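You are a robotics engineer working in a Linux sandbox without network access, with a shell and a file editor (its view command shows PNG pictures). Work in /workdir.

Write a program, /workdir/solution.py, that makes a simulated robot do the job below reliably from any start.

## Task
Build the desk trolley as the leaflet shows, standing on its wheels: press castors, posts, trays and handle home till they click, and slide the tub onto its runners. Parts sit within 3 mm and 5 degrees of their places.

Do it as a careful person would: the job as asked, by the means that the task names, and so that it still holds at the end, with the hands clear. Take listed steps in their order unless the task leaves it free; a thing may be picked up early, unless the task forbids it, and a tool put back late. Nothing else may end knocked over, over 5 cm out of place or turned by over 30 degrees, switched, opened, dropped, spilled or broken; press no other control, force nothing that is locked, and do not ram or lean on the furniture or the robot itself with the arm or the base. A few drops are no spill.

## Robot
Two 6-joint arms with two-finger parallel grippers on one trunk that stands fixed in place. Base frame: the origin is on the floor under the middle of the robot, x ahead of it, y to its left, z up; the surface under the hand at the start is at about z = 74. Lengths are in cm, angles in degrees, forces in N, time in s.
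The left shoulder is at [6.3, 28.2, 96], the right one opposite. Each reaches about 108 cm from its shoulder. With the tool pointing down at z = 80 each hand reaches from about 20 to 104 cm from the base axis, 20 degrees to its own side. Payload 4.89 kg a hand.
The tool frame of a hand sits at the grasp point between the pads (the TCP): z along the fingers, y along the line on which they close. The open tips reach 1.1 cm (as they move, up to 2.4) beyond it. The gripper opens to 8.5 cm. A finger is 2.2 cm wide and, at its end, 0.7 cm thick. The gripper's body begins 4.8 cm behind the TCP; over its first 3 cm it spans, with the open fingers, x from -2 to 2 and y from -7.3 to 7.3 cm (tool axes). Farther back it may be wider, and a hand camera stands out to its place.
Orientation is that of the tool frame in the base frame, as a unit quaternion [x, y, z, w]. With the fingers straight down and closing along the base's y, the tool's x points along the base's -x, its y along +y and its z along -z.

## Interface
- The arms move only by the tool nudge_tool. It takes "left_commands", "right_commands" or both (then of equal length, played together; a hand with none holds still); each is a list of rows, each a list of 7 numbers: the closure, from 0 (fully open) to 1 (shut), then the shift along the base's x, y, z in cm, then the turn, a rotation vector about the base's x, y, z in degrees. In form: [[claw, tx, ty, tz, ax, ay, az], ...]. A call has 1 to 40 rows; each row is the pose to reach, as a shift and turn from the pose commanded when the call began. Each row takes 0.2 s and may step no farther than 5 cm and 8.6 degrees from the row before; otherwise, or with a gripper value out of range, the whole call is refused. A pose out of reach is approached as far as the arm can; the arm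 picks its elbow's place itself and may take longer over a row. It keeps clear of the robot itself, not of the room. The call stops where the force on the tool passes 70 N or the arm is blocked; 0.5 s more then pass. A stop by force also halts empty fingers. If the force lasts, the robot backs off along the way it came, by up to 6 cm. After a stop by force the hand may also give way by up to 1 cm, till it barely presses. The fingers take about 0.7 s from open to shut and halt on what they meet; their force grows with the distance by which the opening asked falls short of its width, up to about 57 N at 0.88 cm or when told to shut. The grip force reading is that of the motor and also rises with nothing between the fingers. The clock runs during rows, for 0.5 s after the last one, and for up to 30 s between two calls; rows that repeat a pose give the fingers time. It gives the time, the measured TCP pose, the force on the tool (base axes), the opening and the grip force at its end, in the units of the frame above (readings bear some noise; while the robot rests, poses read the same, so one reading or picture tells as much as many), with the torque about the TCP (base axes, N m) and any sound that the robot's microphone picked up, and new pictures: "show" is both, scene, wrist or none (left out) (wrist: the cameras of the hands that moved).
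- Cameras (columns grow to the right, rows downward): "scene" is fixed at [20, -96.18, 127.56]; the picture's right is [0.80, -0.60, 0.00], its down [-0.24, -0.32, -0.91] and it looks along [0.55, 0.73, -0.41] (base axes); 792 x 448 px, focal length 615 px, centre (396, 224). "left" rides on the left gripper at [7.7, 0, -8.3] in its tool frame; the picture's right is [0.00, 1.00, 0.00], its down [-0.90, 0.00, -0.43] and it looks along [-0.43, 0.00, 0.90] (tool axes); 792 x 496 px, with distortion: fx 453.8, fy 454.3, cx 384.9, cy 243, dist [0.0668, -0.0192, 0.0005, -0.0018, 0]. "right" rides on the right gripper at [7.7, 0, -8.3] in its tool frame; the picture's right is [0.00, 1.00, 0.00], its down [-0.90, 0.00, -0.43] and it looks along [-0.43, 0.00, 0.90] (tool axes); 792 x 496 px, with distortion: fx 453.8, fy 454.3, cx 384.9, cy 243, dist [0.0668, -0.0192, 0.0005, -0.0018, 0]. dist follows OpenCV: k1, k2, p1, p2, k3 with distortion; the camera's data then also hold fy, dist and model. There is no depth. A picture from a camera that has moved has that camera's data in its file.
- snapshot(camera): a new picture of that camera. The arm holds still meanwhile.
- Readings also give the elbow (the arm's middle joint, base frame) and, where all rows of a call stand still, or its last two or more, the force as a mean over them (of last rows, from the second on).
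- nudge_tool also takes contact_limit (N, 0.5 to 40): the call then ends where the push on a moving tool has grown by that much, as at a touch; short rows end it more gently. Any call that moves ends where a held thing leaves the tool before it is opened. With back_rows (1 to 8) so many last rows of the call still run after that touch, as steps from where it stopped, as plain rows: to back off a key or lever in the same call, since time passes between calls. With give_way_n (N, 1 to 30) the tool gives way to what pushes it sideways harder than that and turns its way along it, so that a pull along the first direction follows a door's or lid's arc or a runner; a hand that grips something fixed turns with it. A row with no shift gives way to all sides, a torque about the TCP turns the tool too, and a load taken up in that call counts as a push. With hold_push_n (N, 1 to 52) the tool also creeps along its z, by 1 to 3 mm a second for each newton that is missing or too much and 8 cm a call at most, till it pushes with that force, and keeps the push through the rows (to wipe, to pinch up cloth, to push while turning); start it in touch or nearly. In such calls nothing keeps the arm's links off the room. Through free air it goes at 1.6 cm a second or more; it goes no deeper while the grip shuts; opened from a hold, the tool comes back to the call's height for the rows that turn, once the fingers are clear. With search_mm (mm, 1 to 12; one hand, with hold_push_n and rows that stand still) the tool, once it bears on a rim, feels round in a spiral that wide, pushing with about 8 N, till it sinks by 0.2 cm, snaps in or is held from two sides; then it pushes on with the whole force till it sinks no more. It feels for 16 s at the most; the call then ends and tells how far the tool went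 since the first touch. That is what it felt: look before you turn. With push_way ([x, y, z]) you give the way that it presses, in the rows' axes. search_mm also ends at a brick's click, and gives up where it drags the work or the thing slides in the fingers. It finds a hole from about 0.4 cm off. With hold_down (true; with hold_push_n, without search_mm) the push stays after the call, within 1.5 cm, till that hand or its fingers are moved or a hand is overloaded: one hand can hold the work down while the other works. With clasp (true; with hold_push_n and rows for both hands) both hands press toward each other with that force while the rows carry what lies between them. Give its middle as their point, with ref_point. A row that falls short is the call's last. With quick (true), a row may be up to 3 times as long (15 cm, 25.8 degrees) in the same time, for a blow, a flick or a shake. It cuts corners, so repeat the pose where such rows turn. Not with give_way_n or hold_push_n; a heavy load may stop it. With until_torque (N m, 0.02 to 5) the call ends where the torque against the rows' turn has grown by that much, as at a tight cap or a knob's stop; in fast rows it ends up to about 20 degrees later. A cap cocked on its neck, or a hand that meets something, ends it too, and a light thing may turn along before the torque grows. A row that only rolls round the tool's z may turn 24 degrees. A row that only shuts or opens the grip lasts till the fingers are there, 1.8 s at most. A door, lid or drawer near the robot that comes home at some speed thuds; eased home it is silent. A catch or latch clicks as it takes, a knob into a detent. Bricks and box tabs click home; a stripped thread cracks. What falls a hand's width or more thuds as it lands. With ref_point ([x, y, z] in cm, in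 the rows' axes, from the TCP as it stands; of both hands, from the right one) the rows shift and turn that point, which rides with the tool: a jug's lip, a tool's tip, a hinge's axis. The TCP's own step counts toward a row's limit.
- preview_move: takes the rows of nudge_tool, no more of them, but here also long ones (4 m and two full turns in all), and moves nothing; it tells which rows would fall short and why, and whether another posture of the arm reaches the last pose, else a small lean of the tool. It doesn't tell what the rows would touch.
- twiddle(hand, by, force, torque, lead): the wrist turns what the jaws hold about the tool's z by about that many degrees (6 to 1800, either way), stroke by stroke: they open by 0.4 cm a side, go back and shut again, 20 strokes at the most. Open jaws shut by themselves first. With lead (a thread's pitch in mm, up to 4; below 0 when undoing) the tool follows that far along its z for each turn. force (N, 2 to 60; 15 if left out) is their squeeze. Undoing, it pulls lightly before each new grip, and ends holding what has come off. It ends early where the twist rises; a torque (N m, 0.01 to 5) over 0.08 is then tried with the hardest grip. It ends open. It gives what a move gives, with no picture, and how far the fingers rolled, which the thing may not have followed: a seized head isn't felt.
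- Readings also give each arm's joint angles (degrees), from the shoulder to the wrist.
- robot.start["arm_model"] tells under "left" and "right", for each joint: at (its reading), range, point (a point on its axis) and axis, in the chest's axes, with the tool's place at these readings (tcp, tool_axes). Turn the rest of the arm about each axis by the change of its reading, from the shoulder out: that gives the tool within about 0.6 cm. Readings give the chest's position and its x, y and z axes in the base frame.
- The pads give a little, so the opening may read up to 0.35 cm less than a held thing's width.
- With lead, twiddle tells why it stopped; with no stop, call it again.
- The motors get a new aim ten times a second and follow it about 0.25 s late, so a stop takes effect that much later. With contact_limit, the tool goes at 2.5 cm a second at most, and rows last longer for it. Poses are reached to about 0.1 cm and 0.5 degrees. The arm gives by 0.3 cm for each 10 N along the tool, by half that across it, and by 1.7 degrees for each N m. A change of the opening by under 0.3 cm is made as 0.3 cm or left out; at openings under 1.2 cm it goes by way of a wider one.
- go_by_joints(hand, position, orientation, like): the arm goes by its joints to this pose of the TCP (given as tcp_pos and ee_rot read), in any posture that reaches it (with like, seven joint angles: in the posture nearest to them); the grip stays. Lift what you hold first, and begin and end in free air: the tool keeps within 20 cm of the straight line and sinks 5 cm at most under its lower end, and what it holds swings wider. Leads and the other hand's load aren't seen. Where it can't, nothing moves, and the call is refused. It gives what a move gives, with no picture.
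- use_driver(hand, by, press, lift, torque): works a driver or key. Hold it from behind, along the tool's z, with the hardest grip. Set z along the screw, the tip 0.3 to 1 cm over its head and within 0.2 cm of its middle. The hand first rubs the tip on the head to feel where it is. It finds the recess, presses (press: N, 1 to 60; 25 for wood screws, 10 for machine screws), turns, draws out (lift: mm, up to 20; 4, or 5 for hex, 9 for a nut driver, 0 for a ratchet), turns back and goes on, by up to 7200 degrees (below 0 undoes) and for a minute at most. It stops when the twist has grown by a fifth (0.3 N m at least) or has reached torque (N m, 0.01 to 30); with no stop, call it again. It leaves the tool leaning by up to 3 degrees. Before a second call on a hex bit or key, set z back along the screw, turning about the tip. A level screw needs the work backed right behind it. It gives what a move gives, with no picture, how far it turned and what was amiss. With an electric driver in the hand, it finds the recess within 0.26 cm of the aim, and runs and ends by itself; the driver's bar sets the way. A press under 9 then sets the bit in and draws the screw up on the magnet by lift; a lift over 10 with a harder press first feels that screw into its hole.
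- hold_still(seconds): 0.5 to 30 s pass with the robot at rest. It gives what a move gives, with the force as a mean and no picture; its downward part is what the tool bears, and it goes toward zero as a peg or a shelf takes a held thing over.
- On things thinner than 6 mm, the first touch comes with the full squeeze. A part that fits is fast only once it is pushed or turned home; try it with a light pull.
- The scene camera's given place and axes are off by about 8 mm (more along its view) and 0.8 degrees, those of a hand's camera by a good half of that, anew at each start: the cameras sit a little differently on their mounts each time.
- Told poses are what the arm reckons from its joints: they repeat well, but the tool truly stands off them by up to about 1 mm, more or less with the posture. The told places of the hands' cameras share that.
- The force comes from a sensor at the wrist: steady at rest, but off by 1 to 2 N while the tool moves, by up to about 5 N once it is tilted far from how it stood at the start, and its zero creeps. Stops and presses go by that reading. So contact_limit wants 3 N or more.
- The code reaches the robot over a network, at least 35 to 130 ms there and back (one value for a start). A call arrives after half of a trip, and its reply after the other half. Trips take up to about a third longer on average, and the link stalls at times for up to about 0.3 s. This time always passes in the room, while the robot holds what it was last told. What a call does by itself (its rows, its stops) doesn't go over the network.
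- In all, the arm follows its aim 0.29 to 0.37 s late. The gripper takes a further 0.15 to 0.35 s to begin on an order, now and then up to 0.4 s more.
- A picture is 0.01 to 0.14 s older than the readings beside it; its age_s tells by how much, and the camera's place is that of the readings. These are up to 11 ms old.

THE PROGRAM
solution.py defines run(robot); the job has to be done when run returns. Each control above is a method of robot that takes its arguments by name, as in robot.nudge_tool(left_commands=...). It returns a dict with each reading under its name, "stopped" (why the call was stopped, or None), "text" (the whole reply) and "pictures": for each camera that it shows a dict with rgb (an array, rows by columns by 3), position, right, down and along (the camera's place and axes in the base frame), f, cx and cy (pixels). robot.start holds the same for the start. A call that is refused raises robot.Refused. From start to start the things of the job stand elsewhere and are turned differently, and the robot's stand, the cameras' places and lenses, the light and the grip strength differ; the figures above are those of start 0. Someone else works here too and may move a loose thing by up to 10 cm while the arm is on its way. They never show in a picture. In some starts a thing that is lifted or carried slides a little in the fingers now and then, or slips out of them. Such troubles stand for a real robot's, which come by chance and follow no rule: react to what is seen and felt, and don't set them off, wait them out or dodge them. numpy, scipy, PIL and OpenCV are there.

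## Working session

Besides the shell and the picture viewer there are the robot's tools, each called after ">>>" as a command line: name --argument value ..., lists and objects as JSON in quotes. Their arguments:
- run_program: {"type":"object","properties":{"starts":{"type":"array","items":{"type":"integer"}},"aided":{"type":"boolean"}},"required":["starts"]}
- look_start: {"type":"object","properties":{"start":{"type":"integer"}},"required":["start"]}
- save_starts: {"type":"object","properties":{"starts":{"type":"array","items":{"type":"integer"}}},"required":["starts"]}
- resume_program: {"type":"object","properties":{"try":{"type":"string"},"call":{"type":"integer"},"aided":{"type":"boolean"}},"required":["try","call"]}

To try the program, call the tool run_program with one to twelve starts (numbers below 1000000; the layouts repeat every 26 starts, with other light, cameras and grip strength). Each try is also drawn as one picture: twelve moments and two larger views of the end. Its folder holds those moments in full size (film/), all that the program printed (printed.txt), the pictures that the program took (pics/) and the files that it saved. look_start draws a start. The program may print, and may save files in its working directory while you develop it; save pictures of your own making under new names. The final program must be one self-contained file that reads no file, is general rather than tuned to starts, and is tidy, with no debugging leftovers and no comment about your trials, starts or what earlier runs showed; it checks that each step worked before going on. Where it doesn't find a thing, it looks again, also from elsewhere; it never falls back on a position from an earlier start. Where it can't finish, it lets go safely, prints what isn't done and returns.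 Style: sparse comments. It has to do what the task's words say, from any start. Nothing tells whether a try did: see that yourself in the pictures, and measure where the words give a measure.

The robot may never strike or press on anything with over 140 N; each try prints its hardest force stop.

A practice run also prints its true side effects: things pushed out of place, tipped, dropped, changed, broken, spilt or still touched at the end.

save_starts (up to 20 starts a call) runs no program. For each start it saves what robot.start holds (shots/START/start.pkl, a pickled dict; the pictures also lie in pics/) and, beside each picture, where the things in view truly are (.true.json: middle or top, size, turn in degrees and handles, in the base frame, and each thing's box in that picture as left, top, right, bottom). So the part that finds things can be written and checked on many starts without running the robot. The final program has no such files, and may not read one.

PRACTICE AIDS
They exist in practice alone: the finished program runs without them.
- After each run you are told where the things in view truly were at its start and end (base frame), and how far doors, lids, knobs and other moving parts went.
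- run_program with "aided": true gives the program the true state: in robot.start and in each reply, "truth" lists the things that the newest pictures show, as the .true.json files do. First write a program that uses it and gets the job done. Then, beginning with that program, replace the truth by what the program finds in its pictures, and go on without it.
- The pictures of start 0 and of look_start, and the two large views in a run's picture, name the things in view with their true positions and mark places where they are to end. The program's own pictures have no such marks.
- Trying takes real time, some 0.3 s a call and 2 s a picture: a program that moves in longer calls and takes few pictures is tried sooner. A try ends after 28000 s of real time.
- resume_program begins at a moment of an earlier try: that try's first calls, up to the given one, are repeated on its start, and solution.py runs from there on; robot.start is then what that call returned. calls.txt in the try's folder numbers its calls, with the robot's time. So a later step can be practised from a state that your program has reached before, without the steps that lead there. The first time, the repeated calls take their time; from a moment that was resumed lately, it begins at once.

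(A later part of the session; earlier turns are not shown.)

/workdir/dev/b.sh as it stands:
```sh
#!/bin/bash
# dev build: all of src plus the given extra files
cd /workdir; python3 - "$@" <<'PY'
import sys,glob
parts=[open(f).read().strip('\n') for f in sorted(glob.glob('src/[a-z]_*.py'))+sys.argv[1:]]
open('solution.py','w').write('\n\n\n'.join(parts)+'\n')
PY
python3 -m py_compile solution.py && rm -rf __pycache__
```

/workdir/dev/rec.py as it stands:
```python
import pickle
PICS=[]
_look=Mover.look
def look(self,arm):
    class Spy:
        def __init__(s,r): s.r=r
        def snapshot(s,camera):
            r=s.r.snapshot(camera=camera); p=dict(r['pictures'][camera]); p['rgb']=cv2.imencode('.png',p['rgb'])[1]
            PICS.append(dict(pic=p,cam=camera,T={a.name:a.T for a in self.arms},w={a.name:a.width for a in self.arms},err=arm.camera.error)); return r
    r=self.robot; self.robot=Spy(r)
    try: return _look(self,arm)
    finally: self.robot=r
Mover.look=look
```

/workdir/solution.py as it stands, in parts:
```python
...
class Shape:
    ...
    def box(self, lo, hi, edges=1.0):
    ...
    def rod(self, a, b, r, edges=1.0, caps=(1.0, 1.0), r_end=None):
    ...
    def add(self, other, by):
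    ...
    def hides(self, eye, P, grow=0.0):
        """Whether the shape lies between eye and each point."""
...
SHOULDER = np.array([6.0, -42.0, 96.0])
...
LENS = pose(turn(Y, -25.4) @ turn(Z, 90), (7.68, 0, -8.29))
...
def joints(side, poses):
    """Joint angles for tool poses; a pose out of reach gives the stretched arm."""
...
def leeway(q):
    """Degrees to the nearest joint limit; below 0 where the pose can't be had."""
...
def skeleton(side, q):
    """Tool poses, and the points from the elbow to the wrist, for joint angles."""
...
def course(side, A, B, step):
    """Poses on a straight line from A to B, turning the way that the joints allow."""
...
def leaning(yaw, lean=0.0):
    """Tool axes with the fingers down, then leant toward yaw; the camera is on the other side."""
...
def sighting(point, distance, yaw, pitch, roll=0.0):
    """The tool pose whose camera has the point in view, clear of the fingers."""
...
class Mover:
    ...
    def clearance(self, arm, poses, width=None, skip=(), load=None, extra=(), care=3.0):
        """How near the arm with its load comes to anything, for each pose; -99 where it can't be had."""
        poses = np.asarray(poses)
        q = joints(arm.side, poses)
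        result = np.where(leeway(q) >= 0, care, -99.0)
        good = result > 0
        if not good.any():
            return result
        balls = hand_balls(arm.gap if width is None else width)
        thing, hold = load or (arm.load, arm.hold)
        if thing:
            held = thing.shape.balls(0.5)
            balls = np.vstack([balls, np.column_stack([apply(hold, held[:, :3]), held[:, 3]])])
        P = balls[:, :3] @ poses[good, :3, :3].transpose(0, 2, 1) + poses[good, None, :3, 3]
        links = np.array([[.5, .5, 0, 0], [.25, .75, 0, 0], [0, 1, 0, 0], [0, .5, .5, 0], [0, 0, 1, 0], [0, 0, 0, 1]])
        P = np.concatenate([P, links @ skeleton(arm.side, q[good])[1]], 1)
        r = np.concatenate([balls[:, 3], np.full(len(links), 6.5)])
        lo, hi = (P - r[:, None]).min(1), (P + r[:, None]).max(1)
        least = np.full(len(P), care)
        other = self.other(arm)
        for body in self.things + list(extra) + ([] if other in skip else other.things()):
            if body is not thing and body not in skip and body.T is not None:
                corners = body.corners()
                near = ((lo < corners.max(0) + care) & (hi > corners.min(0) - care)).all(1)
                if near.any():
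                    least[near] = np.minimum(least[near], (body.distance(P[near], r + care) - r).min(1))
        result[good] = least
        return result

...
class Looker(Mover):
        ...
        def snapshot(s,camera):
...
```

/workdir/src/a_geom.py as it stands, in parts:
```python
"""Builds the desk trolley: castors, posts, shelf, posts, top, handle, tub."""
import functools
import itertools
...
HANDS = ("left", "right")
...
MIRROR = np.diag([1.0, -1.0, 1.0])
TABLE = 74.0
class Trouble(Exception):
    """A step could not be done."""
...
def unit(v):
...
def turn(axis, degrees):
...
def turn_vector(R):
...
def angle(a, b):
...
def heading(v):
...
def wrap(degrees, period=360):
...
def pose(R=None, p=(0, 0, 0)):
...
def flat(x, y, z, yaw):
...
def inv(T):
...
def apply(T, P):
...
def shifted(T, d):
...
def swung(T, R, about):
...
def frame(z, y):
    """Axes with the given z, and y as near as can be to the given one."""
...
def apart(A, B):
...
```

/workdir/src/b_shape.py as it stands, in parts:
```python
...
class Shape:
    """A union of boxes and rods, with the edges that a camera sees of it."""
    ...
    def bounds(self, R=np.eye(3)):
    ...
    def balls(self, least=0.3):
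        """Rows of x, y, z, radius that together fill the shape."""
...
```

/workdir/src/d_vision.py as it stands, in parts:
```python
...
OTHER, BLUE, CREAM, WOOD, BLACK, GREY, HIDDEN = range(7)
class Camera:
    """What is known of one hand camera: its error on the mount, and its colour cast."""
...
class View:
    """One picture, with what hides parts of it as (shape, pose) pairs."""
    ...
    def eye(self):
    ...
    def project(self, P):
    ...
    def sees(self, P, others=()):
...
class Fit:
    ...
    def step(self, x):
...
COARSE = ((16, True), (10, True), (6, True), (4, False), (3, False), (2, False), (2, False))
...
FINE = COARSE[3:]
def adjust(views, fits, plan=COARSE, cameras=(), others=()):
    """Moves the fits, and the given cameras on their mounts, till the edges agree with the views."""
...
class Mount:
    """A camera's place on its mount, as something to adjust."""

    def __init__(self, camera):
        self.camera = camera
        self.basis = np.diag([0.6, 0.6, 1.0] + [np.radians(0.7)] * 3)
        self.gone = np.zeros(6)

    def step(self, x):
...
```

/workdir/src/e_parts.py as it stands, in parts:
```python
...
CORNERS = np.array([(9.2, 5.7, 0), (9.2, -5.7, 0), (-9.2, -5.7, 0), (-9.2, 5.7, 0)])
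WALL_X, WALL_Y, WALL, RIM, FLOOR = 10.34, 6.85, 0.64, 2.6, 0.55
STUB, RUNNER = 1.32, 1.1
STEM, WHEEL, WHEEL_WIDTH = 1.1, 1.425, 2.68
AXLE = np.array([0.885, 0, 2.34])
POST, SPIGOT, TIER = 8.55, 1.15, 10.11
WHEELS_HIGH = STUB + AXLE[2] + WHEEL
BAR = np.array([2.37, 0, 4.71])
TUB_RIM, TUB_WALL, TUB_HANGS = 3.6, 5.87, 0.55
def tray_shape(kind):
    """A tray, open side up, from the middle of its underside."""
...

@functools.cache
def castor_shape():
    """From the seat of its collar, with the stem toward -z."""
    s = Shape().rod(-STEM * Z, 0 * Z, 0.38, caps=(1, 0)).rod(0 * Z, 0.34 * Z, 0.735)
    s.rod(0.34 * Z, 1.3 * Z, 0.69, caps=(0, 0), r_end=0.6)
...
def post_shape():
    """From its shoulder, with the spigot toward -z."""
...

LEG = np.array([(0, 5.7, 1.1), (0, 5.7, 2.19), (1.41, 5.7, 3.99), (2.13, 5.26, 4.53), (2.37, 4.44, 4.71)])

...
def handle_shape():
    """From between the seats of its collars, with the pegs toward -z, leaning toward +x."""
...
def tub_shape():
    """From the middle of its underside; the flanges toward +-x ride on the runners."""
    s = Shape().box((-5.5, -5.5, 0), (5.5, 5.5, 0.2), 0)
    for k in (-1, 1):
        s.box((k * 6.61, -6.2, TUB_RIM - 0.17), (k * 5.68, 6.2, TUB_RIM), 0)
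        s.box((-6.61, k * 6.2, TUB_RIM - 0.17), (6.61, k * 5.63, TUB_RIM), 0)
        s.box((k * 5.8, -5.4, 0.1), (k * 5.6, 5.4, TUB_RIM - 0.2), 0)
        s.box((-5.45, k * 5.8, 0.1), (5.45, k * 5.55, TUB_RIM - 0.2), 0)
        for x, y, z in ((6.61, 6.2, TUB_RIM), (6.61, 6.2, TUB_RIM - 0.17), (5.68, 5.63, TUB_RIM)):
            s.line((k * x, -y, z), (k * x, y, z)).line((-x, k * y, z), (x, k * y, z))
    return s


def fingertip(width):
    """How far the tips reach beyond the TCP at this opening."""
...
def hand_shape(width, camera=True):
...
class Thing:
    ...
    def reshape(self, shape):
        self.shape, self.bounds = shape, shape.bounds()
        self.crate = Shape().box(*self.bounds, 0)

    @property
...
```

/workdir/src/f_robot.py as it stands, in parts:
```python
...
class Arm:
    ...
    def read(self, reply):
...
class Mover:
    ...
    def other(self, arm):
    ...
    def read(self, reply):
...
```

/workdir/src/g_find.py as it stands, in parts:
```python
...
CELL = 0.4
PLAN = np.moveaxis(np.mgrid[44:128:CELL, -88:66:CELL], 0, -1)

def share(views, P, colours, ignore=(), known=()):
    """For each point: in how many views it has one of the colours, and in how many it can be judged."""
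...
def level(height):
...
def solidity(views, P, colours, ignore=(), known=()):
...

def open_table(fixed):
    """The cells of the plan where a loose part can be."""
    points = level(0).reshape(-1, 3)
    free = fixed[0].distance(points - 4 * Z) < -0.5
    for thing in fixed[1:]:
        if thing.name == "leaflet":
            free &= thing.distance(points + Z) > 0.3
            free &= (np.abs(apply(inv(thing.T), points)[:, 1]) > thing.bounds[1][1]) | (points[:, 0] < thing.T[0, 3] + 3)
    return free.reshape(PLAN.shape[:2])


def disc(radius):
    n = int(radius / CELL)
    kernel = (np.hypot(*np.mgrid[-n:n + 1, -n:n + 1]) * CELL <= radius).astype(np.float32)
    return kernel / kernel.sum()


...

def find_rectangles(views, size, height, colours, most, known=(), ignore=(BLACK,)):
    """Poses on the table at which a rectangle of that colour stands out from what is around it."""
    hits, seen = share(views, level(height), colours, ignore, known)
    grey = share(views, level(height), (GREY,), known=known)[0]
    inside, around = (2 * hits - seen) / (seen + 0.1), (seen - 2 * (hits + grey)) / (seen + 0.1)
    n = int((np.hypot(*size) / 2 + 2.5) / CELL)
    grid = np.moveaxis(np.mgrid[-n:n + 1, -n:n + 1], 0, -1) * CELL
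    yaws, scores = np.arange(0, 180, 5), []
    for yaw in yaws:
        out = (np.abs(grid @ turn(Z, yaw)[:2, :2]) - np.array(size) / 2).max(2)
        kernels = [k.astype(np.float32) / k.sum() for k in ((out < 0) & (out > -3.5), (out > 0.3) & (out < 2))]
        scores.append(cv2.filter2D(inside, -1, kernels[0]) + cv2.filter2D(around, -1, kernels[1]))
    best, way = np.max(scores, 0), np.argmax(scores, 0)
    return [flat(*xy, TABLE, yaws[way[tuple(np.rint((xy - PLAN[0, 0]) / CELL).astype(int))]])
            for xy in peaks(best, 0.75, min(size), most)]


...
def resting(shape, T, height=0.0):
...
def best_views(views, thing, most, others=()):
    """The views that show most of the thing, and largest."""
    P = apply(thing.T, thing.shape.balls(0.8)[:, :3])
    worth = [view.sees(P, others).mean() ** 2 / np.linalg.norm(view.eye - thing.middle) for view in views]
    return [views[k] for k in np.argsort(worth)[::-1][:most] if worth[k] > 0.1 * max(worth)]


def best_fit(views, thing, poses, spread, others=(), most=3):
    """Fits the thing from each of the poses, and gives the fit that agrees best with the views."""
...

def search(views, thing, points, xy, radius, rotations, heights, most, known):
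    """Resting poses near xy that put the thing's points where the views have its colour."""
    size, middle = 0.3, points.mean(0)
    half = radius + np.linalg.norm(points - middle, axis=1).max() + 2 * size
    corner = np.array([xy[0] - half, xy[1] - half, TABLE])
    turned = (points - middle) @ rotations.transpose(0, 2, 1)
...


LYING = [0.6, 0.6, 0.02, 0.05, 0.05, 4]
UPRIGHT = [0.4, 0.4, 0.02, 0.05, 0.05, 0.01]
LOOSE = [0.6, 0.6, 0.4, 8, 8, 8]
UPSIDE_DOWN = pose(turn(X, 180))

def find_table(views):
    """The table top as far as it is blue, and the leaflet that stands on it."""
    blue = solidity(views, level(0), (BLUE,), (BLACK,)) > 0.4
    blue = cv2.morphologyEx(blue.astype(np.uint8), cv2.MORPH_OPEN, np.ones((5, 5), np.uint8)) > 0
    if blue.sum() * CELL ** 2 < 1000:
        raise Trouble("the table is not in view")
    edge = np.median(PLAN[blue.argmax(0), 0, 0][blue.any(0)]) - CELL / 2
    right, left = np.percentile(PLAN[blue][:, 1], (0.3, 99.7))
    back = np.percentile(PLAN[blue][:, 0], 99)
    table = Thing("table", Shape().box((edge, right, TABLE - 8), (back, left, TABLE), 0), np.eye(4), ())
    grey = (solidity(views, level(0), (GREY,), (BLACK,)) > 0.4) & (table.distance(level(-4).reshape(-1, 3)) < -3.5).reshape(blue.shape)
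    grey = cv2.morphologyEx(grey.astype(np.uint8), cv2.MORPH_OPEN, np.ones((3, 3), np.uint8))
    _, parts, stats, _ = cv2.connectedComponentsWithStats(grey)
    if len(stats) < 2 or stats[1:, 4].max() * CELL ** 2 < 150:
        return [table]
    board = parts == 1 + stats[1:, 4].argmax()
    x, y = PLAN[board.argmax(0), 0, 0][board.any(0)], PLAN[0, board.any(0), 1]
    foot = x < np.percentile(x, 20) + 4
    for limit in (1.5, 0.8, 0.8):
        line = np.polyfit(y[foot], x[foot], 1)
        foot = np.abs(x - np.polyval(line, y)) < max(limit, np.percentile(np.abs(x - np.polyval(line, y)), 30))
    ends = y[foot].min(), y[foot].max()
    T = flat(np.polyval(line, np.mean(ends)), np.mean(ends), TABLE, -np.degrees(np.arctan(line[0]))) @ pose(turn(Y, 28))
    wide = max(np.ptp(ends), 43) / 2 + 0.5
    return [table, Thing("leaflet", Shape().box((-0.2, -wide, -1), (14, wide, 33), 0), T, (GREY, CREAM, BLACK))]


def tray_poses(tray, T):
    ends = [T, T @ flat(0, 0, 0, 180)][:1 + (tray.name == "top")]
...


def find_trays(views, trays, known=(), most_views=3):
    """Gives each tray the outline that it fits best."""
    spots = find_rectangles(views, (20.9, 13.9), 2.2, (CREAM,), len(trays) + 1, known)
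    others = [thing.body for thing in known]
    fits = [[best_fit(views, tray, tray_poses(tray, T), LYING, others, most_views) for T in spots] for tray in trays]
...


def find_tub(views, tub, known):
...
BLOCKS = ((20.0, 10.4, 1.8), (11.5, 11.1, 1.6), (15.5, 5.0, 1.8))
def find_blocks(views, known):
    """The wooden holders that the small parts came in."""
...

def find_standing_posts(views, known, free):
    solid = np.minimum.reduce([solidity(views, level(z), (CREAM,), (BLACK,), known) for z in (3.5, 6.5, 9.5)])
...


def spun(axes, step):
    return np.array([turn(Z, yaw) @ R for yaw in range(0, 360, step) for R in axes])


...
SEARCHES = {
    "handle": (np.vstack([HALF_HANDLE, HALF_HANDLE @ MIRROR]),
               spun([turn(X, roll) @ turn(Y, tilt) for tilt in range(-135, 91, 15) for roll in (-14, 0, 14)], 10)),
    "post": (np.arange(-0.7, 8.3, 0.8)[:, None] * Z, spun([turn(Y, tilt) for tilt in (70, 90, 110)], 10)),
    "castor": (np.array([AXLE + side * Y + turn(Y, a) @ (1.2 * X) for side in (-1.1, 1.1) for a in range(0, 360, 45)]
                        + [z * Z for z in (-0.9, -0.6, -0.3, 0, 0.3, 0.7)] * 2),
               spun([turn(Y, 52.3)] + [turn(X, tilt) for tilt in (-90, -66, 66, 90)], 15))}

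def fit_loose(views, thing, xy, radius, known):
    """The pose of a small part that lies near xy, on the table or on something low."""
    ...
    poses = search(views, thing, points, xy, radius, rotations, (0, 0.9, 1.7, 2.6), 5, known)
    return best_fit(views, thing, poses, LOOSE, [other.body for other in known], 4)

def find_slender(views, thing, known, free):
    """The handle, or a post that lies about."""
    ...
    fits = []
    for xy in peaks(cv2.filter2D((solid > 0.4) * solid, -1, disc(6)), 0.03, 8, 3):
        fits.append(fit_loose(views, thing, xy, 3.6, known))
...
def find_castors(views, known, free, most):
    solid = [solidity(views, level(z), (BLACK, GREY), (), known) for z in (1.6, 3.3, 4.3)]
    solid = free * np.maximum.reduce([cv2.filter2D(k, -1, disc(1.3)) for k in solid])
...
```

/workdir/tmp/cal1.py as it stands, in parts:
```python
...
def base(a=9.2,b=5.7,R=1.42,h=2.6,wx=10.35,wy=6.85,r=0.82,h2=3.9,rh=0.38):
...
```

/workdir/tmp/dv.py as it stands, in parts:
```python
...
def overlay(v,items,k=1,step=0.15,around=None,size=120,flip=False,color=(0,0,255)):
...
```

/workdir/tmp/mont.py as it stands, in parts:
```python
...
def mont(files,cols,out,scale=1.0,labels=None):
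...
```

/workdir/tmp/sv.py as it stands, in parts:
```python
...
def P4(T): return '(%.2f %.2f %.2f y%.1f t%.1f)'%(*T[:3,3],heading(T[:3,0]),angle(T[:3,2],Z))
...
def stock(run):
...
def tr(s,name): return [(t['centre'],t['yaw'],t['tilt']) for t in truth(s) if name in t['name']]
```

```bash
cd /workdir
python3 - <<'E'
import re
p='src/g_find.py'; s=open(p).read()
a=s.index('def find_table(views):'); b=s.index('def tray_poses')
s=s[:a]+'''def find_table(views):
    """The table top as far as it is blue, and the leaflet that stands on it."""
    hits, seen = share(views, level(0), (BLUE,), (BLACK,))
    blue = cv2.morphologyEx((hits > 0.6 * seen).astype(np.uint8), cv2.MORPH_OPEN, np.ones((5, 5), np.uint8)) > 0
    if blue.sum() * CELL ** 2 < 1000:
        raise Trouble("the table is not in view")
    edge = np.median(PLAN[blue.argmax(0), 0, 0][blue.any(0)]) - CELL / 2
    right, left = np.percentile(PLAN[blue][:, 1], (0.3, 99.7))
    table = Thing("table", Shape().box((edge, right - 60, TABLE - 8), (edge + 90, left + 60, TABLE), 0), np.eye(4), ())
    table.edge, table.sides = edge, (right, left)
    covered = (hits <= 0.15 * seen).astype(np.float32)
    inside = (PLAN[..., 0] > edge + 20) & (PLAN[..., 1] > right + 20) & (PLAN[..., 1] < left - 20)
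    feet = [(PLAN[-1, 0, 0], 0.0, 0.0)]
    for yaw in range(-24, 25, 2):
        kernel = (beyond((12, 40), yaw) < 0).astype(np.float32)
        full = cv2.filter2D(covered, -1, kernel / kernel.sum(), borderType=cv2.BORDER_REPLICATE)
        spots = PLAN[inside & (full > 0.985)]
        if len(spots):
            feet.append((*spots[spots[:, 0] < spots[:, 0].min() + 0.5].mean(0), yaw))
    x, y, yaw = min(feet)
    T = flat(x, y, TABLE, yaw) @ pose(turn(Y, 28), -6 * X)
    return [table, Thing("leaflet", Shape().box((0, -23, -1), (14, 23, 33), 0), T, (GREY, CREAM, BLACK))]


'''+s[b:]
s=s.replace('''def find_rectangles(''','''def beyond(size, yaw):
    """For the cells round a turned rectangle: how far outside it they lie."""
    n = int((np.hypot(*size) / 2 + 2.5) / CELL)
    grid = np.moveaxis(np.mgrid[-n:n + 1, -n:n + 1], 0, -1) * CELL
    return (np.abs(grid @ turn(Z, yaw)[:2, :2]) - np.array(size) / 2).max(2)


def find_rectangles(''')
s=s.replace('''    n = int((np.hypot(*size) / 2 + 2.5) / CELL)
    grid = np.moveaxis(np.mgrid[-n:n + 1, -n:n + 1], 0, -1) * CELL
    yaws, scores = np.arange(0, 180, 5), []
    for yaw in yaws:
        out = (np.abs(grid @ turn(Z, yaw)[:2, :2]) - np.array(size) / 2).max(2)
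''','''    yaws, scores = np.arange(0, 180, 5), []
    for yaw in yaws:
        out = beyond(size, yaw)
''')
a=s.index('def open_table('); b=s.index('def disc(')
s=s[:a]+'''def open_table(table, leaflet):
    """The cells of the plan where a loose part can be."""
    x, y = np.moveaxis(PLAN, 2, 0)
    free = (x > table.edge + 0.5) & (y > table.sides[0] + 1) & (y < table.sides[1] - 1) & (x < leaflet.T[0, 3] + 20)
    depth, side, _ = np.moveaxis(apply(inv(leaflet.T), level(1)), 2, 0)
    return free & ((depth < -0.5) | (np.abs(side) > leaflet.bounds[1][1]))


'''+s[b:]
a=s.index('def find_standing_posts('); b=s.index('def spun(')
s=s[:a]+'''def find_racked_posts(views, rack, known):
    holes = [apply(rack.T, (x, y, BLOCKS[0][2])) for x in (-7.5, -2.5, 2.5, 7.5) for y in (-2.7, 2.7)]
    posts = [Thing("post", post_shape(), pose(None, hole)) for hole in holes]
    posts = [post for post in posts if presence(views, post, bodies(known)) > 0.6]
    return [post for post in posts if confirm(views, post, UPRIGHT, bodies(known + posts, post))]


'''+s[b:]
s=s.replace('''def search(views''','''def bodies(things, but=None):
    """What may hide a thing from a camera."""
    return [thing.body for thing in things if thing is not but and thing.name not in ("table", "leaflet")]


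def presence(views, thing, others=()):
    """The share of the thing that has its colour in the views."""
    P = apply(thing.T, thing.core)
    hits = seen = 0
    for view in views:
        u, v = np.rint(view.project(P[view.sees(P, others)])).astype(int).T
        hits, seen = hits + np.isin(view.label[v, u], thing.colours).sum(), seen + len(u)
    return hits / (seen + 0.5)


def confirm(views, thing, spread, others=(), plan=COARSE):
    """Fits the thing from where it is thought to be; tells whether it is there."""
    views, before = best_views(views, thing, 4, others), thing.T
    if views:
        fit = adjust(views, [thing.fit(spread, pivot=np.mean(thing.bounds, 0))], plan, others=others)
        thing.T = fit.T
        if fit.score > TRUSTED and presence(views, thing, others) > 0.65:
            return True
    thing.T = before
    return False


def search(views''')
s=s.replace("P = apply(thing.T, thing.shape.balls(0.8)[:, :3])","P = apply(thing.T, thing.core)")
s=s.replace("PLAN = np.moveaxis","TRUSTED = 0.4\nPLAN = np.moveaxis")
s=s.replace("others = [thing.body for thing in known]","others = bodies(known)").replace("[thing.body for thing in known]","bodies(known)").replace("[other.body for other in known]","bodies(known)")
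s=s.replace("solid = [solidity(views, level(z), (BLACK, GREY), (), known)","solid = [solidity(views, level(z), (BLACK,), (GREY,), known)")
s=s.replace("spun([turn(Y, 52.3)] +","spun([turn(Y, 52.3), turn(Y, -85)] +")
s=s.replace("for tilt in (70, 90, 110)], 10)),","for tilt in (0, 70, 90, 110)], 10)),")
s=s.replace("disc(6)), 0.03, 8, 3)","disc(6)), 0.015, 8, 3)")
open(p,'w').write(s)
p='src/e_parts.py'; s=open(p).read()
s=s.replace('''        self.crate = Shape().box(*self.bounds, 0)
''','''        self.crate, self.balls, self.core = Shape().box(*self.bounds, 0), shape.balls(0.5), shape.balls(0.8)[:, :3]
''')
open(p,'w').write(s)
E
cat > tmp/t4.py <<'E'
from sv import *
ims=[]
for s in (0,2,3):
    t=time.time(); m,vs=stock(f'032_start{s}'); T=lambda: round(time.time()-t,1); print('==',s,T()); w=vs[:12]
    fx=find_table(w); free=open_table(*fx); print(fx[0].edge,fx[0].sides,P4(fx[1].T),T())
    known=list(m.trays)+fx[1:]; tub=Thing('tub',tub_shape()); f=find_tub(w,tub,known); tub.T=f.T; print('tub',P4(f.T),f.score,T()); known.append(tub)
    bl=find_blocks(w,known); print([P4(b.T) for b in bl],T()); known+=bl
    ps=find_racked_posts(w,bl[0],known); print(len(ps),T(),max(min(np.hypot(*(p.T[:2,3]-c[0][:2])) for p in ps) for c in tr(s,'post'))); known+=ps
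    h=Thing('handle',handle_shape()); f=find_slender(vs,h,known,free); h.T=f.T; print('handle',P4(f.T),f.score,tr(s,'handle'),T()); known.append(h)
    cs=find_castors(vs,known,free,4); print([P4(c.T) for c in cs],T())
    print(tr(s,'castor'))
    print([(k.name,round(presence(vs,k,bodies(known+cs,k)),2)) for k in known+cs if k.name!='leaflet'])
    for k in (3,10): ims.append(overlay(vs[k],[k.body if k.name!='leaflet' else (Shape().box(*k.bounds),k.T) for k in known+cs],1,0.15,flip=True))
mont(ims,2,'a.png',0.85)
E
cd tmp; python3 t4.py
```

```text
== 0 6.2
59.4 (np.float64(-71.2), np.float64(48.400000000000006)) (93.83 -10.37 74.00 y-6.0 t28.0) 6.6
tub (68.06 -46.75 74.01 y89.5 t0.0) 0.8495822622384845 7.7
['(66.80 25.69 74.02 y87.9 t0.0)', '(69.38 -31.74 74.00 y90.0 t0.0)', '(74.49 8.37 74.03 y175.9 t0.0)'] 10.1
8 11.4 0.1316494930949562
handle (74.56 8.33 76.06 y-94.1 t0.2) 0.7985250136323584 [([74.6, 7.1, 78.3], -94.0, 2)] 14.3
['(69.06 -17.86 75.00 y-6.1 t51.0)', '(83.97 -33.11 74.67 y-40.3 t85.6)', '(63.71 -16.47 75.03 y-45.4 t53.0)', '(65.81 -22.79 75.06 y-7.6 t49.0)'] 21.1
[([65.5, -22.8, 74.7], -5.0, 52), ([68.9, -17.8, 74.7], -5.0, 52), ([84.4, -33.4, 74.7], 143.0, 52), ([63.6, -16.3, 74.7], -46.0, 52)]
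[('base', np.float64(1.0)), ('shelf', np.float64(1.0)), ('top', np.float64(0.98)), ('tub', np.float64(0.99)), ('holder', np.float64(0.98)), ('holder', np.float64(0.99)), ('holder', np.float64(1.0)), ('post', np.float64(0.99)), ('post', np.float64(0.99)), ('post', np.float64(0.95)), ('post', np.float64(0.95)), ('post', np.float64(0.98)), ('post', np.float64(0.93)), ('post', np.float64(0.97)), ('post', np.float64(0.97)), ('handle', np.float64(0.99)), ('castor', np.float64(1.0)), ('castor', np.float64(0.97)), ('castor', np.float64(0.99)), ('castor', np.float64(1.0))]
== 2 6.2
64.6 (np.float64(-81.6), np.float64(38.400000000000006)) (113.02 -18.00 74.00 y0.0 t28.0) 6.6
tub (73.94 -60.89 74.01 y110.6 t0.0) 0.8817992979781527 7.6
['(73.17 12.92 74.01 y85.0 t0.0)', '(74.54 -41.77 74.00 y89.9 t0.0)', '(77.05 -4.50 74.01 y-0.0 t0.0)'] 10.1
8 11.9 0.13288989017404262
handle (80.75 -6.77 75.58 y109.8 t50.9) 0.8443007568007456 [([79.9, -4.2, 76.0], 110.0, 53)] 14.9
['(85.57 -45.48 75.00 y85.6 t51.4)', '(68.77 -31.44 75.04 y48.8 t51.8)', '(72.61 -16.31 74.64 y55.0 t83.9)', '(98.80 -23.43 74.57 y-5.4 t82.4)'] 19.5
[([85.5, -45.8, 74.7], 86.0, 52), ([72.9, -15.9, 74.7], -122.0, 52), ([68.6, -31.7, 74.7], 49.0, 52)]
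[('base', np.float64(0.99)), ('shelf', np.float64(1.0)), ('top', np.float64(0.99)), ('tub', np.float64(0.96)), ('holder', np.float64(0.99)), ('holder', np.float64(1.0)), ('holder', np.float64(0.99)), ('post', np.float64(0.96)), ('post', np.float64(0.96)), ('post', np.float64(0.97)), ('post', np.float64(0.99)), ('post', np.float64(0.96)), ('post', np.float64(0.93)), ('post', np.float64(0.93)), ('post', np.float64(0.99)), ('handle', np.float64(0.99)), ('castor', np.float64(0.97)), ('castor', np.float64(0.99)), ('castor', np.float64(0.95)), ('castor', np.float64(0.92))]
== 3 5.9
59.4 (np.float64(-66.4), np.float64(53.599999999999994)) (103.80 -7.60 74.00 y0.0 t28.0) 6.2
tub (69.90 -49.85 74.00 y83.7 t0.0) 0.888772862058582 7.1
['(68.63 31.19 74.01 y83.6 t0.0)', '(69.58 -27.12 74.00 y90.1 t0.0)', '(71.96 10.61 74.03 y0.0 t0.0)'] 9.3
8 10.5 0.1447791155414298
handle (97.80 0.41 76.58 y163.5 t134.3) 0.7899266111113964 [([95.2, 1.0, 75.7], 163.0, 131)] 13.0
['(69.71 -17.83 74.88 y-12.2 t52.2)', '(94.45 -25.14 74.94 y-104.9 t52.5)', '(75.44 -27.40 75.90 y4.2 t71.9)', '(63.17 -5.80 75.13 y138.9 t51.1)'] 18.1
[([63.5, -6.1, 74.7], 136.0, 52), ([69.2, -17.7, 74.7], -13.0, 52), ([94.4, -25.0, 74.7], -105.0, 52)]
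[('base', np.float64(1.0)), ('shelf', np.float64(0.96)), ('top', np.float64(1.0)), ('tub', np.float64(1.0)), ('holder', np.float64(0.98)), ('holder', np.float64(1.0)), ('holder', np.float64(1.0)), ('post', np.float64(0.99)), ('post', np.float64(0.99)), ('post', np.float64(0.98)), ('post', np.float64(0.91)), ('post', np.float64(0.97)), ('post', np.float64(0.98)), ('post', np.float64(0.91)), ('post', np.float64(0.97)), ('handle', np.float64(1.0)), ('castor', np.float64(1.0)), ('castor', np.float64(1.0)), ('castor', np.float64(0.84)), ('castor', np.float64(0.98))]
```

View /workdir/tmp/a.png

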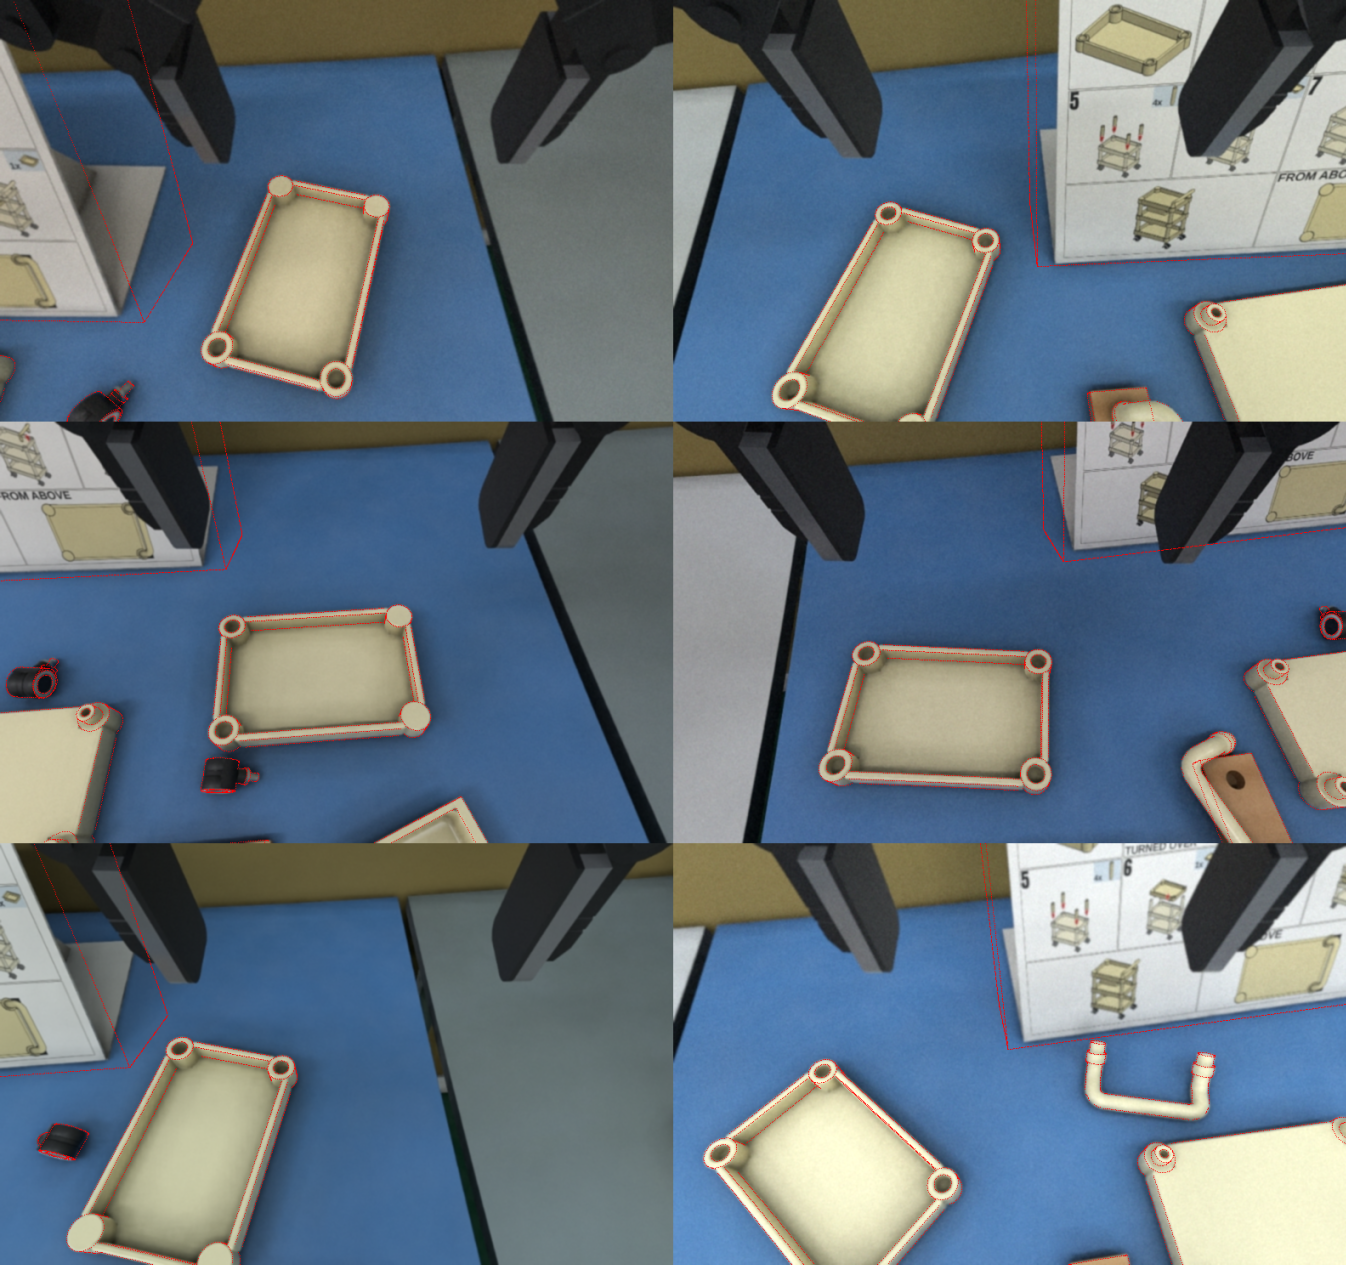

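```bash
cd /workdir; grep -n "^def \|^class " src/g_find.py
```

```text
8:def share(views, P, colours, ignore=(), known=()):
31:def level(height):
35:def solidity(views, P, colours, ignore=(), known=()):
40:def open_table(table, leaflet):
48:def disc(radius):
54:def peaks(values, least, spacing, most):
62:def beyond(size, yaw):
69:def find_rectangles(views, size, height, colours, most, known=(), ignore=(BLACK,)):
85:def depth_along(shape, up):
89:def lowest(shape, R):
93:def resting(shape, T, height=0.0):
97:def best_views(views, thing, most, others=()):
104:def best_fit(views, thing, poses, spread, others=(), most=3):
114:def bodies(things, but=None):
119:def presence(views, thing, others=()):
129:def confirm(views, thing, spread, others=(), plan=COARSE):
141:def search(views, thing, points, xy, radius, rotations, heights, most, known):
173:def find_table(views):
197:def tray_poses(tray, T):
202:def find_trays(views, trays, known=(), most_views=3):
213:def find_tub(views, tub, known):
223:def find_blocks(views, known):
236:def find_racked_posts(views, rack, known):
243:def spun(axes, step):
257:def fit_loose(views, thing, xy, radius, known):
264:def find_slender(views, thing, known, free):
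275:def find_castors(views, known, free, most):
```

```bash
cd /workdir; cat > src/f_robot.py <<'E'
# ---------------------------------------------------------------- moving

OPEN = 8.5
LINKS = np.array([[.5, .5, 0, 0], [.25, .75, 0, 0], [0, 1, 0, 0], [0, .5, .5, 0], [0, 0, 1, 0], [0, 0, 0, 1]])


def backed(T, by):
    return shifted(T, -by * T[:3, 2])


def nearest(P, r, things, care):
    """For each set of balls, its least distance from the things, up to care."""
    lo, hi = (P - r[:, None]).min(1), (P + r[:, None]).max(1)
    least = np.full(len(P), float(care))
    for thing in things:
        corners = thing.corners()
        near = ((lo < corners.max(0) + care) & (hi > corners.min(0) - care)).all(1)
        if near.any():
            least[near] = np.minimum(least[near], (thing.distance(P[near], r + care) - r).min(1))
    return least


def room_for(thing, poses, things, care=3.0):
    poses = np.asarray(poses)
    P = thing.balls[:, :3] @ poses[:, :3, :3].transpose(0, 2, 1) + poses[:, None, :3, 3]
    return nearest(P, thing.balls[:, 3], [other for other in things if other is not thing], care)


class Arm:
    def __init__(self, name):
        self.name, self.side = name, 1 if name == "left" else -1
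        self.camera = Camera()
        self.claw, self.aim = 0.0, None
        self.grasp, self.load, self.hold, self.held_width = None, None, None, 0.0

    def read(self, reply):
        get = lambda key: reply[self.name + "_" + key]
        self.T = pose(Rotation.from_quat(get("ee_rot")).as_matrix(), get("tcp_pos"))
        self.force, self.width = np.array(get("ft_force")), float(get("grip_width"))
        if self.load:
            self.load.T = self.T @ self.hold

    @property
    def gap(self):
        return round(max(self.width, 0.0), 1)

    @property
    def shoulder(self):
        return SHOULDER * (1, -self.side, 1)

    def bearing(self, point):
        return heading(point - self.shoulder)

    def reaches(self, poses):
        return leeway(joints(self.side, poses)) >= 0

    def strain(self, poses):
        """A cost that grows toward the joint limits, and is infinite at them."""
        spare = leeway(joints(self.side, poses))
        return np.where(spare > 2, np.maximum(1 - spare / 15, 0) ** 2, np.inf)

    def things(self, T=None, width=None):
        """The hand and the forearm as things in the other arm's way."""
        T = self.T if T is None else T
        points = skeleton(self.side, joints(self.side, [T]))[1][0]
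        links = Shape()
        for a, b in zip(points, points[1:]):
            links.rod(a - 4.5 * unit(b - a), b + 4.5 * unit(b - a), 5.0)
        return [Thing("hand", hand_shape(self.gap if width is None else width), T), Thing("forearm", links, np.eye(4))]


class Mover:
    """The two arms among the things on the table."""

    def __init__(self, robot):
        self.robot = robot
        self.left, self.right = self.arms = [Arm(name) for name in HANDS]
        self.things = []
        self.snapped = False
        self.random = np.random.default_rng(1)
        self.read(robot.start)
        for arm in self.arms:
            arm.aim = arm.T

    def other(self, arm):
        return self.right if arm is self.left else self.left

    def read(self, reply):
        for arm in self.arms:
            arm.read(reply)
        self.snapped |= any(line.startswith("heard") and ("snap" in line or "click" in line)
                            for line in reply["text"].split("\n"))
        for arm in self.arms:
            if arm.load and arm.width < 0.6 * arm.held_width:
                name, arm.load = arm.load.name, None
                raise Trouble(f"the {name} slipped out of the fingers")
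        return reply["stopped"]

    def pause(self):
        self.read(self.robot.hold_still(seconds=0.5))

    def look(self, arm):
        picture = self.robot.snapshot(camera=arm.name)["pictures"][arm.name]
        screens = [(hand_shape(arm.gap, False), arm.T)] + [thing.body for thing in self.other(arm).things()]
        return View(picture, arm.camera, screens)

    def follow(self, arm, poses, **options):
        """Runs through the poses; gives the reason if it was stopped."""
        poses = list(poses)
        while poses:
            rows = []
            for T in poses[:40]:
                row = np.concatenate([[arm.claw], T[:3, 3] - arm.aim[:3, 3], turn_vector(T[:3, :3] @ arm.aim[:3, :3].T)])
                if rows and (np.linalg.norm(row[4:] - rows[-1][4:]) > 8.4 or np.linalg.norm(row[4:]) > 150):
                    break
                rows.append(row)
            try:
                reply = self.robot.nudge_tool(**{arm.name + "_commands": np.array(rows).tolist()}, **options)
            except self.robot.Refused as refusal:
                raise Trouble(f"a move was refused: {refusal}")
            arm.aim, poses = poses[len(rows) - 1], poses[len(rows):]
            try:
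                self.read(reply)
            finally:
                if reply["stopped"]:
                    arm.aim = arm.T
            if reply["stopped"]:
                return reply["stopped"]

    def slide(self, arm, T, step=3.0, touch=None):
        """Straight to T. With touch, only till the push has grown by so much; tells whether it got there."""
        options = {"contact_limit": touch} if touch else {}
        for _ in range(3):
            stopped = self.follow(arm, [*course(arm.side, arm.aim, T, step), T], **options)
            if not stopped or "left the tool" not in stopped:
                break
        return not stopped

    def shift(self, arm, by, step=3.0, touch=None):
        return self.slide(arm, shifted(arm.aim, by), step, touch)

    def settle(self, arm, goal, touch=None):
        """In free air: to goal as the joints read it. Tells whether the hand is there."""
        for _ in range(3):
            far, bent = apart(arm.T, goal)
            arm.aim = arm.T
            if far < 0.04 and bent < 0.2:
                return True
            if not self.slide(arm, goal, 1.5, touch if far > 0.3 else None):
                return False
        far, bent = apart(arm.T, goal)
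        return far < 0.2 and bent < 1.0

    def relax(self, arm):
        """Takes the push off without moving."""
        self.slide(arm, arm.T)

    def spread(self, arm, width):
        claw = float(np.clip(1 - width / OPEN, 0, 1))
        if claw != arm.claw:
            arm.claw = claw
            for _ in range(4):
                before = arm.width
                self.follow(arm, [arm.aim] * 3)
                if abs(arm.width - before) < 0.05 or abs(arm.width - width) < 0.15:
                    break

    def around(self, arm, skip=()):
        """The things in an arm's way; skip may name the other arm too."""
        other = self.other(arm)
        return [thing for thing in self.things if thing not in skip] + ([] if other in skip else other.things())

    def clearance(self, arm, poses, things=None, width=None, care=3.0):
        """How near the arm comes to the things, for each pose; -99 where it can't be had. With no width: as it is now."""
        poses, things = np.asarray(poses), self.around(arm) if things is None else things
        q = joints(arm.side, poses)
        good = leeway(q) >= 0
        result = np.full(len(poses), -99.0)
        balls = hand_balls(arm.gap if width is None else width)
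        if arm.load and width is None:
            balls = np.vstack([balls, np.column_stack([apply(arm.hold, arm.load.balls[:, :3]), arm.load.balls[:, 3]])])
        if good.any():
            P = balls[:, :3] @ poses[good, :3, :3].transpose(0, 2, 1) + poses[good, None, :3, 3]
            P = np.concatenate([P, LINKS @ skeleton(arm.side, q[good])[1]], 1)
            r = np.concatenate([balls[:, 3], np.full(len(LINKS), 6.5)])
            result[good] = nearest(P, r, [thing for thing in things if thing is not arm.load], care)
        return result

    def drawn_in(self, arm, T):
        """The pose moved toward the shoulder till it is in reach."""
        toward = unit((arm.shoulder - T[:3, 3]) * (1, 1, 0))
        poses = [shifted(T, toward * d) for d in range(0, 40, 2)]
        return poses[int(np.argmax(arm.reaches(poses)))]

    def routes(self, arm, A, B):
        yield [B]
        high = max(A[2, 3], B[2, 3])
        for rise in (0, 4, 8, 13, 19, 26, 34):
            up, over = (self.drawn_in(arm, shifted(T, (high + rise - T[2, 3]) * Z)) for T in (A, B))
            yield [up, over, B]
        middle = course(arm.side, A, B, 4.0)
        back = [shifted(backed(T, 5), 5 * Z) for T in (A, B)]
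        for k in range(120):
            via = shifted(middle[self.random.integers(len(middle))], self.random.uniform((-30, -20, -5), (10, 20, 25)))
            yield [back[0], via, back[1], B] if k % 2 else [via, B]

    def route(self, arm, goal, things):
        """Stops on a way to goal that keeps well off the things, and the poses along it."""
        start = arm.aim
        ends = self.clearance(arm, [start, goal], things)
        best = -np.inf, None, None
        for stops in self.routes(arm, start, goal) if ends[1] >= 0 else ():
            stops = [b for a, b in zip([start] + stops, stops) if max(apart(a, b)) > 0.01 or b is goal]
            path = np.concatenate([course(arm.side, a, b, 2.0) for a, b in zip([start] + stops, stops)])
            q = joints(arm.side, [start, *path])
            if np.abs(np.diff(q, axis=0)).max() > 25 or leeway(q).min() < min(leeway(q)[0], 0) - 2:
                continue
            near = [np.linalg.norm(path[:, :3, 3] - T[:3, 3], axis=1) for T in (start, goal)]
            wanted = np.minimum(2.0, np.minimum(*(np.clip(c, -1, 2) - 0.25 + 0.12 * d for c, d in zip(ends, near))))
            room = self.clearance(arm, path, things)
            room[room < -90] = 2.0
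            if (room - wanted).min() > best[0] and room.min() > min(ends[0] - 0.1, 0.3):
                best = (room - wanted).min(), stops, path
            if best[0] >= 0:
                break
        return best[1:]

    def travel(self, arm, goal, make_way=True):
        """To goal through free air; an idle other arm goes out of the way first."""
        other = self.other(arm)
        if make_way and not other.grasp:
            path = self.route(arm, goal, self.around(arm, [other]))[1]
            if path is not None and np.abs(self.clearance(arm, path, other.things(), care=4)).min() < 3:
                self.park(other)
        stops = self.route(arm, goal, self.around(arm))[0]
        if not stops:
            raise Trouble("there is no free way for the arm")
        for T in stops:
            if not self.slide(arm, T, 3.0 if arm.load else 4.5):
                raise Trouble("the arm met something on its way")
        if apart(arm.T, goal)[0] > 0.2 or apart(arm.T, goal)[1] > 0.7:
            self.pause()
        arm.aim = arm.T

    def park(self, arm):
        for z in (104, 112, 120):
            T = pose(leaning(-10 * arm.side, 10), (46, 46 * arm.side, z))
            if self.clearance(arm, [T])[0] > 2:
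                return self.travel(arm, T, False) if apart(arm.T, T)[0] > 1 else None
E
python3 - <<'E'
p='/workdir/src/e_parts.py'; s=open(p).read()
s=s.replace('''        self.crate, self.balls, self.core = Shape().box(*self.bounds, 0), shape.balls(0.5), shape.balls(0.8)[:, :3]
''','''        self.crate = Shape().box(*self.bounds, 0)

    @property
    def balls(self):
        return filling(self.shape, 0.5)

    @property
    def core(self):
        return filling(self.shape, 0.8)[:, :3]
''')
s=s.replace('''@functools.cache
def hand_balls(width):
    return hand_shape(width).balls()
''','''@functools.cache
def filling(shape, least):
    return shape.balls(least)
''')
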